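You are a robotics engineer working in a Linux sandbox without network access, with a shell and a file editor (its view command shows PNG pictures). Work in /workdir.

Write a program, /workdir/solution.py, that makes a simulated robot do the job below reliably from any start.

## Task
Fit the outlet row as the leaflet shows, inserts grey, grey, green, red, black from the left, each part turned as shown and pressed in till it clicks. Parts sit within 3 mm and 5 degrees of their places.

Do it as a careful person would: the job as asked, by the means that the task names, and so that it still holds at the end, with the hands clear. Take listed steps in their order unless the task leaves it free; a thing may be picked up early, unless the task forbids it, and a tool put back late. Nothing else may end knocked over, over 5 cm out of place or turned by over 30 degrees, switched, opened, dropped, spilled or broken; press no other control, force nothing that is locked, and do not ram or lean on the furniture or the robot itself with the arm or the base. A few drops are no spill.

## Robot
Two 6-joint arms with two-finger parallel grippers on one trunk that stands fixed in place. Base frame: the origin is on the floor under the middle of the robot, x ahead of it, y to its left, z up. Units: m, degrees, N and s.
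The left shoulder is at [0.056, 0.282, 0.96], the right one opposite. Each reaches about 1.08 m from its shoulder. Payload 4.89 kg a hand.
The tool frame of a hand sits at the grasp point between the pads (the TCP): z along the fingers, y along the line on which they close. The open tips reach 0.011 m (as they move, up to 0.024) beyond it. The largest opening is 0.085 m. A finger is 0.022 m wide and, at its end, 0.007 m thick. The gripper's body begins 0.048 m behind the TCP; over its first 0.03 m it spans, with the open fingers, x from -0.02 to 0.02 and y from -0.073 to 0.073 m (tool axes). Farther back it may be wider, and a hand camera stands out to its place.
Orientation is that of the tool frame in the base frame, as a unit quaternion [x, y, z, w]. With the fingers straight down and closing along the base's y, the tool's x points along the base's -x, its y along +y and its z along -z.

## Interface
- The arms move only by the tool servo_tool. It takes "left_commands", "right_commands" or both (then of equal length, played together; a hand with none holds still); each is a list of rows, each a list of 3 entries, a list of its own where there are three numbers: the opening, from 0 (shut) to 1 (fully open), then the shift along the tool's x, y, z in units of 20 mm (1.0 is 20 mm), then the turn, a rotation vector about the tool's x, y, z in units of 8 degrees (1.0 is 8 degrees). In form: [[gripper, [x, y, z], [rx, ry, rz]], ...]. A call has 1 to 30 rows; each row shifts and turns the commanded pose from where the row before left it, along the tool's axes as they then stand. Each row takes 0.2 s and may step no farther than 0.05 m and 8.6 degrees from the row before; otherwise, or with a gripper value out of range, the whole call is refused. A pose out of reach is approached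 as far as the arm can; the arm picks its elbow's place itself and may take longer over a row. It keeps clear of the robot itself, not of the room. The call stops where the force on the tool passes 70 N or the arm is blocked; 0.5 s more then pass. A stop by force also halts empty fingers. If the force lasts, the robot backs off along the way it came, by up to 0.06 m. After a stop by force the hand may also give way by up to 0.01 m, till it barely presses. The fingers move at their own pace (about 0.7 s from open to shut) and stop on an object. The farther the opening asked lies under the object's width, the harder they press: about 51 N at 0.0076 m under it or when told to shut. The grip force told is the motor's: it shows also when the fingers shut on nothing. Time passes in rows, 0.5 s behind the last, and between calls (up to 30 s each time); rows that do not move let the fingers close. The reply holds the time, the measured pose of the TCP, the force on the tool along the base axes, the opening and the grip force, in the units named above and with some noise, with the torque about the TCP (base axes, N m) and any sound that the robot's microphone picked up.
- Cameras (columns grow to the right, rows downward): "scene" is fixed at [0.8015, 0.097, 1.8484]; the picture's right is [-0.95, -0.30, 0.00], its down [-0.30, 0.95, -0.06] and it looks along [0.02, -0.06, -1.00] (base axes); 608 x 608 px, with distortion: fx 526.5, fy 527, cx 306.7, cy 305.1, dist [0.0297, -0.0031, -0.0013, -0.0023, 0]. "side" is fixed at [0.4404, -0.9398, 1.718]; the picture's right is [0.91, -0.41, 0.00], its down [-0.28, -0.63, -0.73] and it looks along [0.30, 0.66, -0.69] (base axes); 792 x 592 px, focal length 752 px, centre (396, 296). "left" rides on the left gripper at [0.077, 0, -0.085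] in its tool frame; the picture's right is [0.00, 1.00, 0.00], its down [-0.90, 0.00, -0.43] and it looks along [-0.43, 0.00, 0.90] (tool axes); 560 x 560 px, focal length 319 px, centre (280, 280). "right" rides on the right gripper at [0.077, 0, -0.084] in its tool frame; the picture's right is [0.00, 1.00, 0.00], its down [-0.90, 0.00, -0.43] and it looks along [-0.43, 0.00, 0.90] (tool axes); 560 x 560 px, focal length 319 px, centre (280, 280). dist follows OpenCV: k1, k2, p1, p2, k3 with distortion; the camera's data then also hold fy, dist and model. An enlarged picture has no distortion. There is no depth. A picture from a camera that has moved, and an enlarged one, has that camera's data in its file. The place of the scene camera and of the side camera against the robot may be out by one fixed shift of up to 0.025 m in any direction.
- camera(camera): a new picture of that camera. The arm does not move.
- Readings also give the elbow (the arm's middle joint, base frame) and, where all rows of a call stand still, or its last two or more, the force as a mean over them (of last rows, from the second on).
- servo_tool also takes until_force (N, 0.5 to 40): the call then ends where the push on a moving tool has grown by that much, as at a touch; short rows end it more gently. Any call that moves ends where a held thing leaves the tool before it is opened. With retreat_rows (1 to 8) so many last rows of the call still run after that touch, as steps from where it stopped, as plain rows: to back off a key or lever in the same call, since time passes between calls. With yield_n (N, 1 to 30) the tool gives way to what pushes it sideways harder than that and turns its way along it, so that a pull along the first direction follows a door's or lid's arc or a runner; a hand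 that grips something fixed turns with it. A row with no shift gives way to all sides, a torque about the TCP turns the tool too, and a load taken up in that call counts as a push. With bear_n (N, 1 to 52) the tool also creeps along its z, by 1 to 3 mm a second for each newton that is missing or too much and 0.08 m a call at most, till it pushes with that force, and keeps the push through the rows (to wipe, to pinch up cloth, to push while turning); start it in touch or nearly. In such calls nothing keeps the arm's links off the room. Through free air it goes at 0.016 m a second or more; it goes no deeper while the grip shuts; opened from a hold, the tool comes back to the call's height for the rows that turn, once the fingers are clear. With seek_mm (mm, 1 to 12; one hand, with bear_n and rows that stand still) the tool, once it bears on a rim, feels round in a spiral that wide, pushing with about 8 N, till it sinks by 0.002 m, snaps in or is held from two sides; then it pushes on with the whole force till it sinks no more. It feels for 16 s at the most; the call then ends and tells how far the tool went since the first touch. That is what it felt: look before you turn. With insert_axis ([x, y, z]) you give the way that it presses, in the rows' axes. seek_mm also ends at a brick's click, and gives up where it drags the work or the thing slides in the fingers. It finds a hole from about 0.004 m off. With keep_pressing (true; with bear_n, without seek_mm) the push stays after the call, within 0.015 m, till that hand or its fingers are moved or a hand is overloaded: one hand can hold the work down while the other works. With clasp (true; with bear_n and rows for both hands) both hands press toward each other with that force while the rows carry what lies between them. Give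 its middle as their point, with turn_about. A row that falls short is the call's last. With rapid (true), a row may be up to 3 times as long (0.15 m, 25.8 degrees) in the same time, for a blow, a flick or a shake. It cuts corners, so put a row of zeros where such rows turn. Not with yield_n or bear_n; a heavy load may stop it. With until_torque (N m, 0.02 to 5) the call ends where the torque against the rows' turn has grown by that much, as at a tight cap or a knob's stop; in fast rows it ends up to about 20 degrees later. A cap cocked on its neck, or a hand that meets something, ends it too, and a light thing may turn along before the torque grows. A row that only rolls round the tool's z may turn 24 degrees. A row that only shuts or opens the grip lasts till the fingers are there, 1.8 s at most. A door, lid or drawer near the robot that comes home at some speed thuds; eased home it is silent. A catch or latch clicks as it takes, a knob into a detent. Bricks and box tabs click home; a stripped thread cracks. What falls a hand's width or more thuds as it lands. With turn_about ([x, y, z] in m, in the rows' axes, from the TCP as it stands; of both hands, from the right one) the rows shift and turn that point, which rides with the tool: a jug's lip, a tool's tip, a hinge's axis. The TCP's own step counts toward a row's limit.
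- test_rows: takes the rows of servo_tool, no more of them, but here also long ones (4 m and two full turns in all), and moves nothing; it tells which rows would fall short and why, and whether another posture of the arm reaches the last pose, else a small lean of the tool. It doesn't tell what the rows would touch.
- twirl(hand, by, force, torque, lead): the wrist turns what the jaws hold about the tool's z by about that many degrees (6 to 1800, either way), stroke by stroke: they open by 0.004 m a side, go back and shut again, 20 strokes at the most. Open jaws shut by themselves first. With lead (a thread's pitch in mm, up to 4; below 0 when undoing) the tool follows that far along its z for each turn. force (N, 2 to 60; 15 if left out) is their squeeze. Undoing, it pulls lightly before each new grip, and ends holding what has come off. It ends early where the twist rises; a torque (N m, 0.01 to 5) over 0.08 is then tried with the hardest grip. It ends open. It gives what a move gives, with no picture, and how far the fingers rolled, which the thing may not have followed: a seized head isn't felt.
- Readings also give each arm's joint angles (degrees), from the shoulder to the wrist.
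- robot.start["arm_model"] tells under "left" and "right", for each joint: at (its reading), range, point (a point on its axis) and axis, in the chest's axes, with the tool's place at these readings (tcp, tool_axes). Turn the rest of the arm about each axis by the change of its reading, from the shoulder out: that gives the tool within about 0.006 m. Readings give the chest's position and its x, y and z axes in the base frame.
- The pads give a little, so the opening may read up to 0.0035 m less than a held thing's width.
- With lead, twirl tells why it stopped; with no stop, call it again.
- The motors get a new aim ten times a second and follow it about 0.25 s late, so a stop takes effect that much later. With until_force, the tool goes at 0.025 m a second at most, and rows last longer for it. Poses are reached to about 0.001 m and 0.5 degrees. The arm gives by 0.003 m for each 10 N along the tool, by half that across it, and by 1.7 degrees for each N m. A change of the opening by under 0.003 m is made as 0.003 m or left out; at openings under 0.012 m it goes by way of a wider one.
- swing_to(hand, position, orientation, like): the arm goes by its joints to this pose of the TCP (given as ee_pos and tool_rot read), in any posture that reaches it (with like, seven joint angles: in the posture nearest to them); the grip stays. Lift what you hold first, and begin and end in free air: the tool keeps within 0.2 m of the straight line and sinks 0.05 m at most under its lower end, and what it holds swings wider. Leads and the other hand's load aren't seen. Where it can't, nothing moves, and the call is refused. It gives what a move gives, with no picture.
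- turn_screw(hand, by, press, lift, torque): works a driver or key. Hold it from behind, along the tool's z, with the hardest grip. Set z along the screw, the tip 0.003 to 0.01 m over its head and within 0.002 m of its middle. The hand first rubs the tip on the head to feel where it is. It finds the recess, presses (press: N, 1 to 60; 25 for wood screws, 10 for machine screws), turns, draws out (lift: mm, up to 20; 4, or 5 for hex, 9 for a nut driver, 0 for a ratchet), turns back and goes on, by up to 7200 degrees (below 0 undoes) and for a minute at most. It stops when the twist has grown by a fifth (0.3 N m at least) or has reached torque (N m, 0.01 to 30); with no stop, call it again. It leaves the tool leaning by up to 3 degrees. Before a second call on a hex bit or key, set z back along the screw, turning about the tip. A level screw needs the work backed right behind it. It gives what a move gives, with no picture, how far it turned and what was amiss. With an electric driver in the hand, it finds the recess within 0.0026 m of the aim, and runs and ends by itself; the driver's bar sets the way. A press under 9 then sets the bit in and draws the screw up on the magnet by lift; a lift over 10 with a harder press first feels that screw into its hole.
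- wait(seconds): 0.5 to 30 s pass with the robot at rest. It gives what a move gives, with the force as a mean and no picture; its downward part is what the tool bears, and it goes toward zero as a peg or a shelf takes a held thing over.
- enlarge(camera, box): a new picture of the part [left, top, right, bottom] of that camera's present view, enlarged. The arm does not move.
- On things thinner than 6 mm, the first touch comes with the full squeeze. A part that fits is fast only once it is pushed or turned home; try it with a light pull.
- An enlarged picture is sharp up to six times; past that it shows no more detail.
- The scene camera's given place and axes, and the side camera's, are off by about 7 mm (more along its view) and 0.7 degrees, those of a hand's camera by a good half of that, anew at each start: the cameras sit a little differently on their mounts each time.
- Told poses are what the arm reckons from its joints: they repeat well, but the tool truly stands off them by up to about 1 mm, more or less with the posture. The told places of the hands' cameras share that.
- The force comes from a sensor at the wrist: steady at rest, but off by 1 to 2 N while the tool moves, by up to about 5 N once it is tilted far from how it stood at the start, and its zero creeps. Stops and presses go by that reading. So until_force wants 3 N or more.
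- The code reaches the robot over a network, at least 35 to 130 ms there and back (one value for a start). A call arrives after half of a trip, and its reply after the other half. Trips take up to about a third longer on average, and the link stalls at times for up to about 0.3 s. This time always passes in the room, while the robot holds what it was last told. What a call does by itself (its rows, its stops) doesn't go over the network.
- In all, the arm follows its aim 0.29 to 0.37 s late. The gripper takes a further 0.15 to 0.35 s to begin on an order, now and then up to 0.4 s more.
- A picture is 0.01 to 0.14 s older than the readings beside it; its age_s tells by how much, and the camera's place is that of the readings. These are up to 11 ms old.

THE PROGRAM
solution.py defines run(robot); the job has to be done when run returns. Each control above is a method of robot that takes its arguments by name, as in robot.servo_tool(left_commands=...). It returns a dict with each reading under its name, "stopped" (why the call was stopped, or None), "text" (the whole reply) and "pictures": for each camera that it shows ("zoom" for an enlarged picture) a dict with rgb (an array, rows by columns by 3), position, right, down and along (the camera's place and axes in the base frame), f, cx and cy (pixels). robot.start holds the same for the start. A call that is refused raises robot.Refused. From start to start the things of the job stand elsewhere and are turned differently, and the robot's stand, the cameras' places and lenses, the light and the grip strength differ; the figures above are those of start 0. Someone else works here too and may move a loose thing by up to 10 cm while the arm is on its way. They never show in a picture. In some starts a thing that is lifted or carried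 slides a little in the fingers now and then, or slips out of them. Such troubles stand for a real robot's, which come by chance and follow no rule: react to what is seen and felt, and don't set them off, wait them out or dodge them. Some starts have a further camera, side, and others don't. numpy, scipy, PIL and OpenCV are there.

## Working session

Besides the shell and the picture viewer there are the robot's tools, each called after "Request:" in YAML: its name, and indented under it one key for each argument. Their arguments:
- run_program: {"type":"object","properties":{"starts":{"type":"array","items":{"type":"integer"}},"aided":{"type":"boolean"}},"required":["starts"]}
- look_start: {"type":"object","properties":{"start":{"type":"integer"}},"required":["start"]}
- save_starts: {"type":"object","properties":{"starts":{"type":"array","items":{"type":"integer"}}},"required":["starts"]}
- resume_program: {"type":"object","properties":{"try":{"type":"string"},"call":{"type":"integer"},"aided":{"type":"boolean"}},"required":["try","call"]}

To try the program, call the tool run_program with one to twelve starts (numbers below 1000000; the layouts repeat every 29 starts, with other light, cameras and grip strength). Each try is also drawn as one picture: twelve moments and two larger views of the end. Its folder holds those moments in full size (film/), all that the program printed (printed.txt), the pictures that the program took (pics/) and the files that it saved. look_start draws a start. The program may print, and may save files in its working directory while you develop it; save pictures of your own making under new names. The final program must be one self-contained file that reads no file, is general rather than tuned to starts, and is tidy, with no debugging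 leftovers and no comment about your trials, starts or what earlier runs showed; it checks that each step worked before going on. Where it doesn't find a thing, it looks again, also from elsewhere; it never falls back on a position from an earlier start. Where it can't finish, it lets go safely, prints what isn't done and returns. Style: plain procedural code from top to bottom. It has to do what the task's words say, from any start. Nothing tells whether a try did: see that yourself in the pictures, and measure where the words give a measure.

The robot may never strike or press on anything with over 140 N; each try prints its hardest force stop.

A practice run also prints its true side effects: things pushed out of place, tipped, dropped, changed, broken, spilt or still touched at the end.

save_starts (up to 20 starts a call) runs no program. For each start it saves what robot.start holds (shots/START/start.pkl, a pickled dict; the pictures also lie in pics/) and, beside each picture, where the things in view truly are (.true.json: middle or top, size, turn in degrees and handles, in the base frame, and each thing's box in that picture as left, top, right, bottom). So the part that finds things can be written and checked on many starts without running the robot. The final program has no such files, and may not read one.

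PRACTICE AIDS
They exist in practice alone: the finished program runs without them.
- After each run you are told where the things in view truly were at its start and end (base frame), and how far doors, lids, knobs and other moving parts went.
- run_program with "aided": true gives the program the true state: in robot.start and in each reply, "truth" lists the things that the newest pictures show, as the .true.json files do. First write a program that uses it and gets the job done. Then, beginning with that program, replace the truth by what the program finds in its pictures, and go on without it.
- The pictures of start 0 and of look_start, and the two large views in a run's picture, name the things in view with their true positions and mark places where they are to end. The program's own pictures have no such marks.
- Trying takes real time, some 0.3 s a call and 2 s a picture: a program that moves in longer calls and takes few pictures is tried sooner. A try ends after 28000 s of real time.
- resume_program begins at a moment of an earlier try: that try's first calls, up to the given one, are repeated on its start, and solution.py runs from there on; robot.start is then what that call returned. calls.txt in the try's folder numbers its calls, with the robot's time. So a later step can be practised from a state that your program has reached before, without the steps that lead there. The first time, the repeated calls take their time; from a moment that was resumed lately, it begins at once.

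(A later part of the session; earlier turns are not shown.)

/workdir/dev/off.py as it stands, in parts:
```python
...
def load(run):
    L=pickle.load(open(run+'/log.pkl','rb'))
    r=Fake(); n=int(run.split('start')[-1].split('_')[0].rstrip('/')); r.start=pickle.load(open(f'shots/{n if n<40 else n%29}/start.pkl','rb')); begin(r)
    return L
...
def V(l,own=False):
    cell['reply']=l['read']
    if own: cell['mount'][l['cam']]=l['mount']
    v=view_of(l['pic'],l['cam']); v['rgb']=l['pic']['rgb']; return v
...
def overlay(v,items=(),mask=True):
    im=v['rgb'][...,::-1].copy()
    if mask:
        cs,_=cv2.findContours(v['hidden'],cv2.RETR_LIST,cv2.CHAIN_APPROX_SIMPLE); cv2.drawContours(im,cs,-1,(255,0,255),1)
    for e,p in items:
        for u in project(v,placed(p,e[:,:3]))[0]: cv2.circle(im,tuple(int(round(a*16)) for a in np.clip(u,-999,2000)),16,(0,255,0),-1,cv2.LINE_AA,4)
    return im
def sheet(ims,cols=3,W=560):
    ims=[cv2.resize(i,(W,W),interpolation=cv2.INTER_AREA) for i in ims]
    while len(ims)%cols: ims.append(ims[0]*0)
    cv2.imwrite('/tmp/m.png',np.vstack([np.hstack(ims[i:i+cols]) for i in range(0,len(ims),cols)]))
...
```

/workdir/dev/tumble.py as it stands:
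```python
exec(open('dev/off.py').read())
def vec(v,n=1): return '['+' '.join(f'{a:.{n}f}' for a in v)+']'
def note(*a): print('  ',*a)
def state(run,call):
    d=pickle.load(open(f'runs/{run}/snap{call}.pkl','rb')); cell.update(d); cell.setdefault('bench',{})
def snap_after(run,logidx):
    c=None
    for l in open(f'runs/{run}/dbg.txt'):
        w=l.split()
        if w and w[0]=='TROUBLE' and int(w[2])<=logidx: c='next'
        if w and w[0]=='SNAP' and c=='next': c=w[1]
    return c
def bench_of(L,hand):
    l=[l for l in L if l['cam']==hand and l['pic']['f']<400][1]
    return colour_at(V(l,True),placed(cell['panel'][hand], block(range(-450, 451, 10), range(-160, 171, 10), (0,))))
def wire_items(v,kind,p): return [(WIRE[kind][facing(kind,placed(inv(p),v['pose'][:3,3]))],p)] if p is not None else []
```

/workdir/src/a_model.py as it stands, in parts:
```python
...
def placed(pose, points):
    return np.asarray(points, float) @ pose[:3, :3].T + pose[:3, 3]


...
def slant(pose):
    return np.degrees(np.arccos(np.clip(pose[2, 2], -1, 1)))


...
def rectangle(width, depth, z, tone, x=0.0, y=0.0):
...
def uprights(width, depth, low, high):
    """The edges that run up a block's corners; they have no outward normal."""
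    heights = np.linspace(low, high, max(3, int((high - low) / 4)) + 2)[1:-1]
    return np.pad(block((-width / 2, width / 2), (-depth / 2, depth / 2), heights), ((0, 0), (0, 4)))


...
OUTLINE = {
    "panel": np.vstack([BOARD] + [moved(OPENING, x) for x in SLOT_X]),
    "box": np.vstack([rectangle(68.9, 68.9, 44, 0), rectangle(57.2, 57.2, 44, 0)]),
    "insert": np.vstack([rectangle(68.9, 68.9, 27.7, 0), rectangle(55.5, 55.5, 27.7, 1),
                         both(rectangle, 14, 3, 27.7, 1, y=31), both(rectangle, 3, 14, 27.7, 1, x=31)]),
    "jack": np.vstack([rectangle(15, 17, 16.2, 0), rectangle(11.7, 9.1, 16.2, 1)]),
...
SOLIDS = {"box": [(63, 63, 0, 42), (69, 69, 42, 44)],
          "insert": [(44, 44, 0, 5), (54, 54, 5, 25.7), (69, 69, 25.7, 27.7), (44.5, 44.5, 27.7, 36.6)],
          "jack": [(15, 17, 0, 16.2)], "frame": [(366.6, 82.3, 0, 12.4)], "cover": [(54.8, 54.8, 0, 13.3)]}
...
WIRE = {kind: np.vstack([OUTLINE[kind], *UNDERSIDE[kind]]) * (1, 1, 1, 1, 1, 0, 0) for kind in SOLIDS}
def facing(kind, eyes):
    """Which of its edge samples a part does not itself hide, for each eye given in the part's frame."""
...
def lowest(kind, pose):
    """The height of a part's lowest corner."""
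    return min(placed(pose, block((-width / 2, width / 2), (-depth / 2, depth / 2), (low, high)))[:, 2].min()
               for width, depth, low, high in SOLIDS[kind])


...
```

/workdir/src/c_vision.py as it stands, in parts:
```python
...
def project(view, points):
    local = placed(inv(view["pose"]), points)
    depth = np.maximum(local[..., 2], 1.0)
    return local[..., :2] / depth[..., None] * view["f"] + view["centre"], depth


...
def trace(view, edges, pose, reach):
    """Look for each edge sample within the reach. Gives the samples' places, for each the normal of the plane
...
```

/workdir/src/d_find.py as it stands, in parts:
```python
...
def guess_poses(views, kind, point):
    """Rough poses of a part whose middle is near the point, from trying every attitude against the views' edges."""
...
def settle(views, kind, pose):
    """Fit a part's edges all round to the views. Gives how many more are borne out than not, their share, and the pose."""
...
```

View /tmp/m.png

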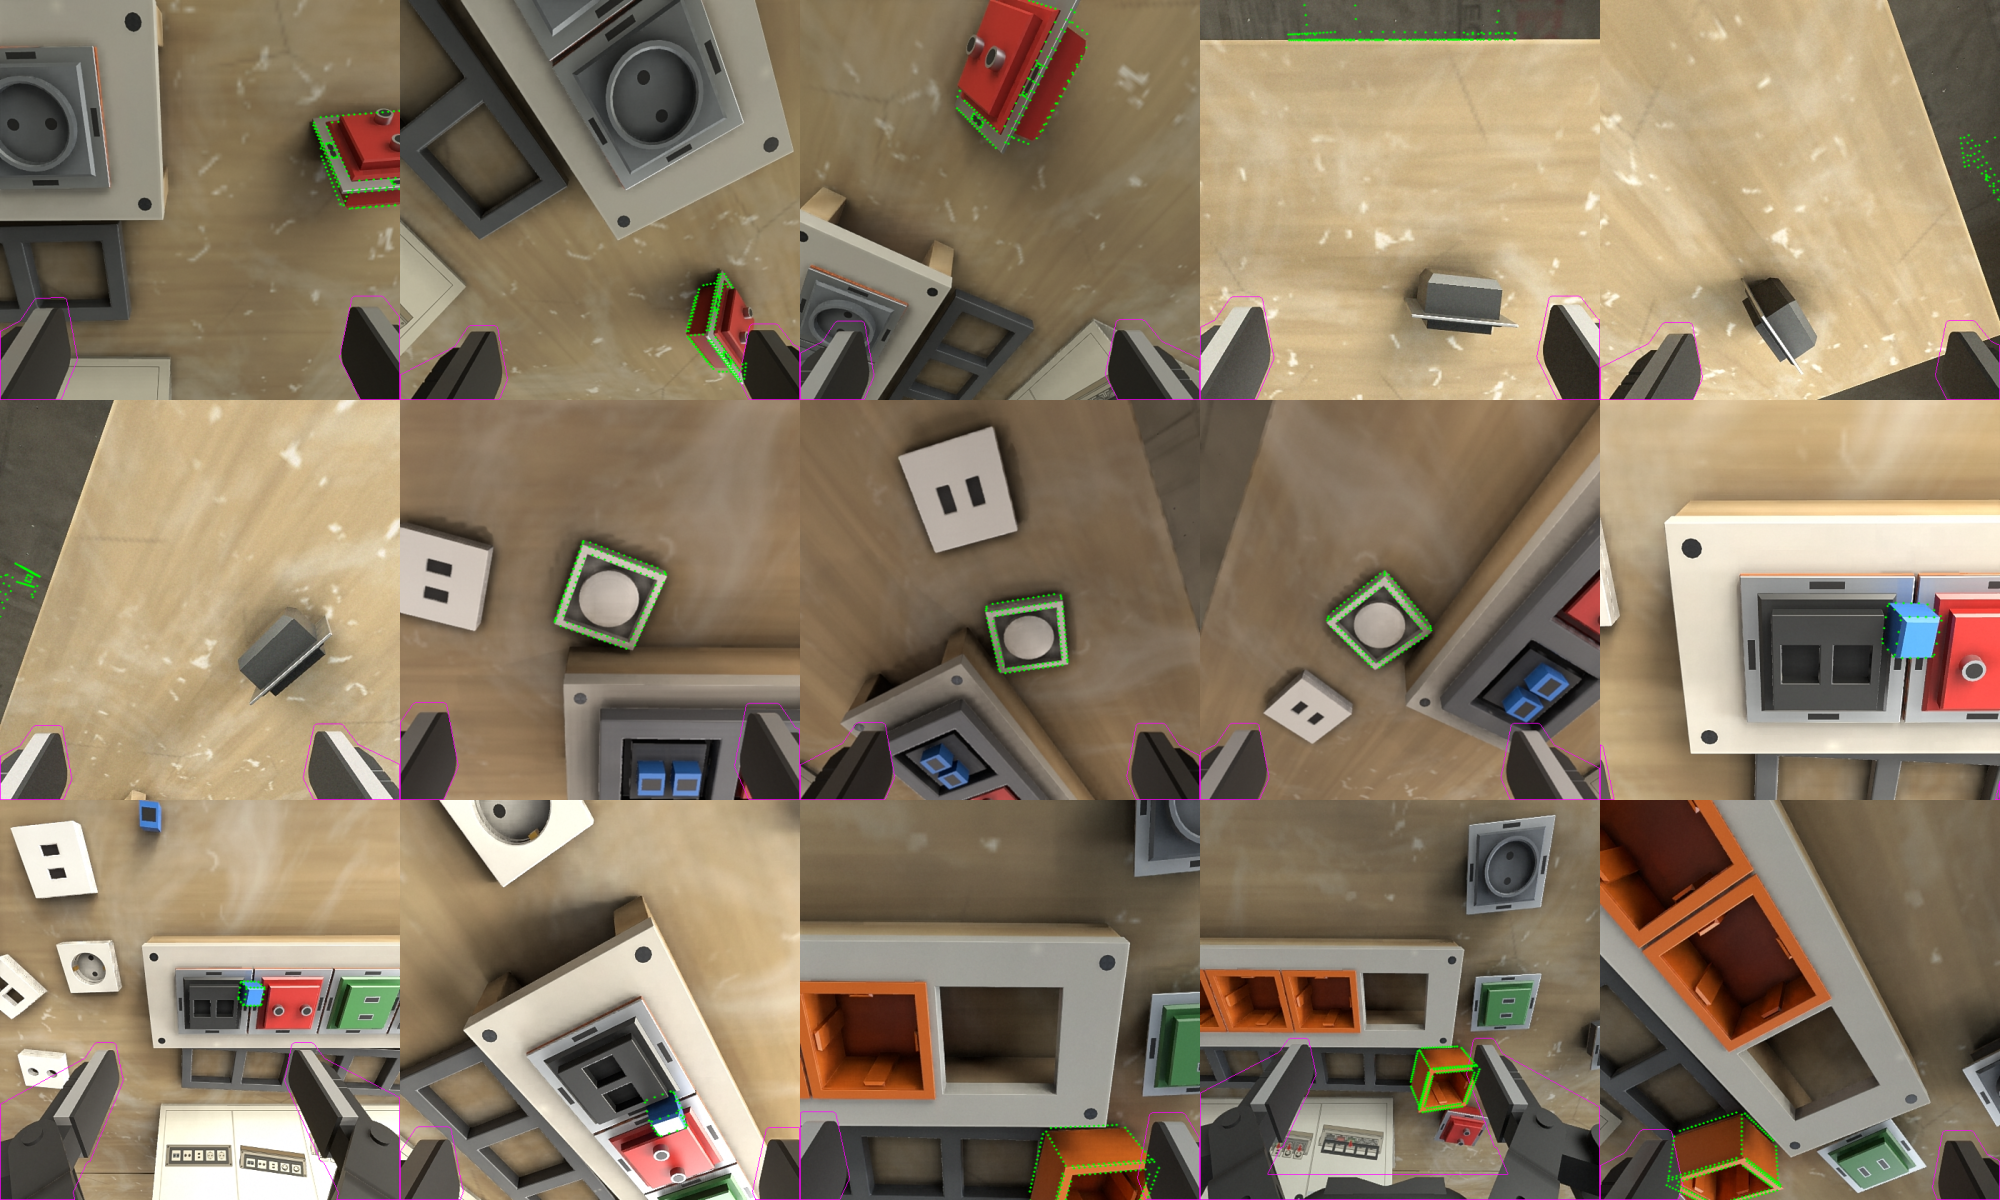

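```bash
cd /workdir && cat > /tmp/l7.py <<'E'
exec(open('dev/tumble.py').read())
ims=[]
for r,idx,pt in (('032_start111',(78,79,80),(840,346,765)),('032_start115',(72,73,74),(778,447,768))):
    L=load('runs/'+r); state(r,snap_after(r,idx[0])); views=[V(L[i],True) for i in idx]
    fits=[settle(views,'insert',g) for g in guess_poses(views,'insert',np.array(pt,float))]
    s,sh,p=max(fits,key=lambda o:o[0]); print(s,sh,slant(p),lowest('insert',p))
    # refine the body's sizes
    best=[]
    for wb in (42,43,44,45,46,47,48,50):
      for z0 in (-1,0,1,2):
        e=rectangle(wb,wb,z0,0); 
        h=0
        for v in views:
            old=WIRE['insert']; WIRE['insert']=e; f=facing('insert',placed(inv(p),v['pose'][:3,3])); WIRE['insert']=old
            if f.sum()>2:
                g,seen,found=trace(v,e[f],p,1.5)[2:]; h+=(found*np.exp(-(g/0.4)**2)).sum()
        best.append((round(h,1),wb,z0))
    print(sorted(best)[::-1][:5])
    for v in views:
        im=overlay(v,wire_items(v,'insert',p),False); c=project(v,placed(p,(0,0,18)))[0].astype(int)
        im=cv2.copyMakeBorder(im,200,200,200,200,0); ims.append(cv2.resize(im[c[1]+70:c[1]+330,c[0]+70:c[0]+330],(600,600),interpolation=cv2.INTER_CUBIC))
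sheet(ims,3,600)
E
python /tmp/l7.py
```

```text
159.79999999999998 0.8004385964912281 64.78050905073832 737.0731920319589
[(np.float64(34.5), 44, 0), (np.float64(30.0), 46, 1), (np.float64(28.1), 42, -1), (np.float64(25.0), 47, 1), (np.float64(24.2), 48, 2)]
178.2 0.7775735294117647 64.52924937123575 737.1448993999995
[(np.float64(47.7), 48, 0), (np.float64(46.5), 44, 0), (np.float64(45.7), 45, 0), (np.float64(44.7), 47, 0), (np.float64(44.5), 42, 0)]
```

View /tmp/m.png

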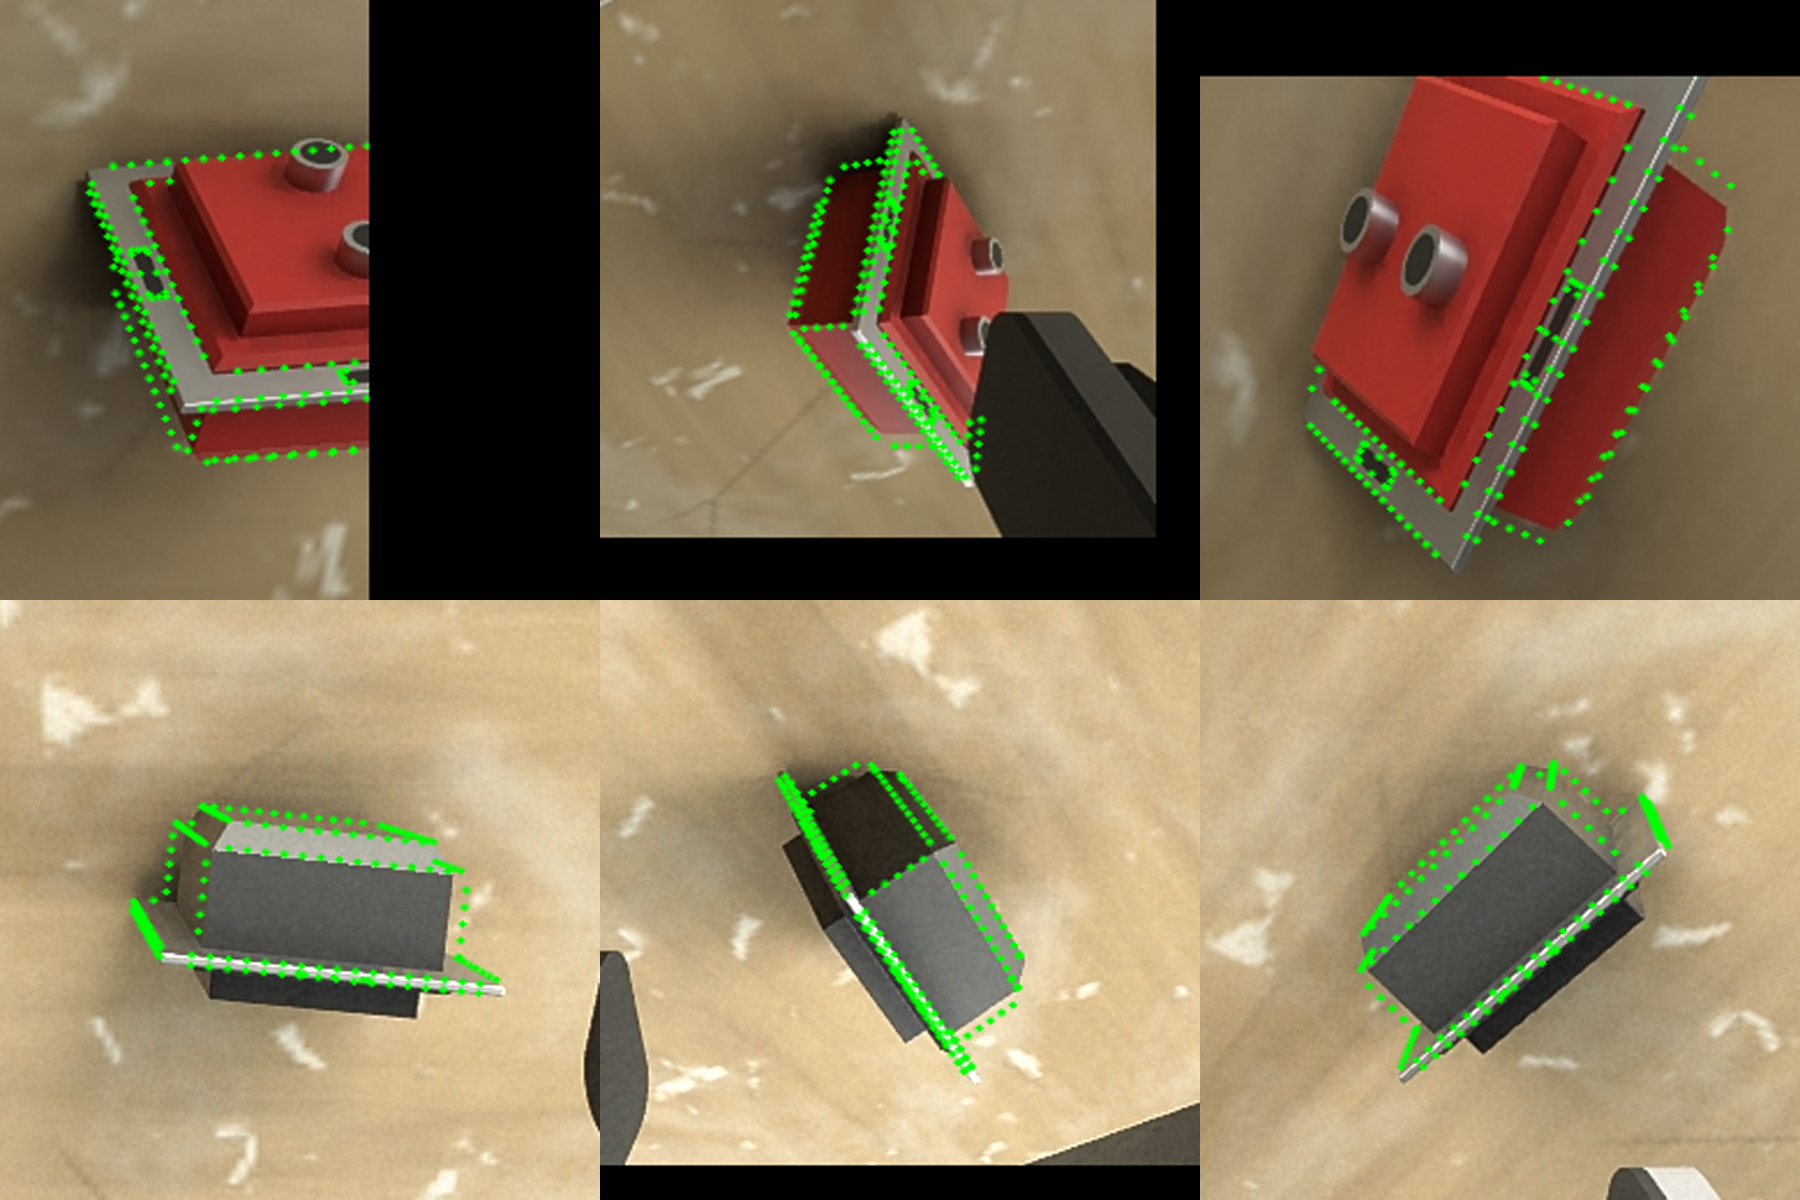

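```bash
cd /workdir && cat > /tmp/l7.py <<'E'
exec(open('dev/tumble.py').read())
D=[]
for r,idx,pt in (('032_start111',(78,79,80),(840,346,765)),('032_start115',(72,73,74),(778,447,768))):
    L=load('runs/'+r); state(r,snap_after(r,idx[0])); views=[V(L[i],True) for i in idx]
    fits=[settle(views,'insert',g) for g in guess_poses(views,'insert',np.array(pt,float))]
    D.append((views,max(fits,key=lambda o:o[0])[2]))
res=[]
for w,zc,wb in itertools.product((48,49,50,51),(3,4,5),(40,42,44)):
    SOLIDS['insert'][:2]=[(wb,wb,0,zc),(w,w,zc,25.7)]
    WIRE['insert']=np.vstack([OUTLINE['insert'],rectangle(wb,wb,0,0),rectangle(w,w,zc,0),uprights(w,w,zc,25.7),rectangle(69,69,25.7,0),rectangle(44.5,44.5,36.6,0)])*(1,1,1,1,1,0,0)
    tot=0;o=[]
    for views,p in D:
        s,sh,q=settle(views,'insert',p); o+=[round(sh,2),round(slant(q),1),round(lowest('insert',q),1)]
        for v in views:
            e=WIRE['insert'][facing('insert',placed(inv(q),v['pose'][:3,3]))]
            g,seen,found=trace(v,e,q,1.5)[2:]; tot+=(found*np.exp(-(g/0.4)**2)).sum()
    res.append((round(tot),w,zc,wb,[float(a) for a in o]))
for r in sorted(res)[::-1][:8]: print(r)
E
python /tmp/l7.py
```

```text
(659, 50, 3, 44, [0.87, 64.8, 737.7, 0.78, 64.7, 738.8])
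(658, 50, 5, 44, [0.85, 64.8, 738.8, 0.82, 64.6, 739.7])
(638, 50, 4, 44, [0.84, 64.7, 738.7, 0.77, 64.7, 739.3])
(637, 50, 3, 42, [0.87, 65.0, 737.4, 0.78, 64.7, 738.8])
(635, 50, 5, 42, [0.86, 64.9, 739.3, 0.83, 64.6, 739.7])
(634, 49, 5, 44, [0.85, 64.8, 739.2, 0.8, 64.6, 740.2])
(632, 49, 3, 44, [0.84, 64.7, 738.7, 0.76, 64.6, 739.9])
(628, 51, 3, 44, [0.87, 64.8, 737.2, 0.76, 64.7, 738.6])
```

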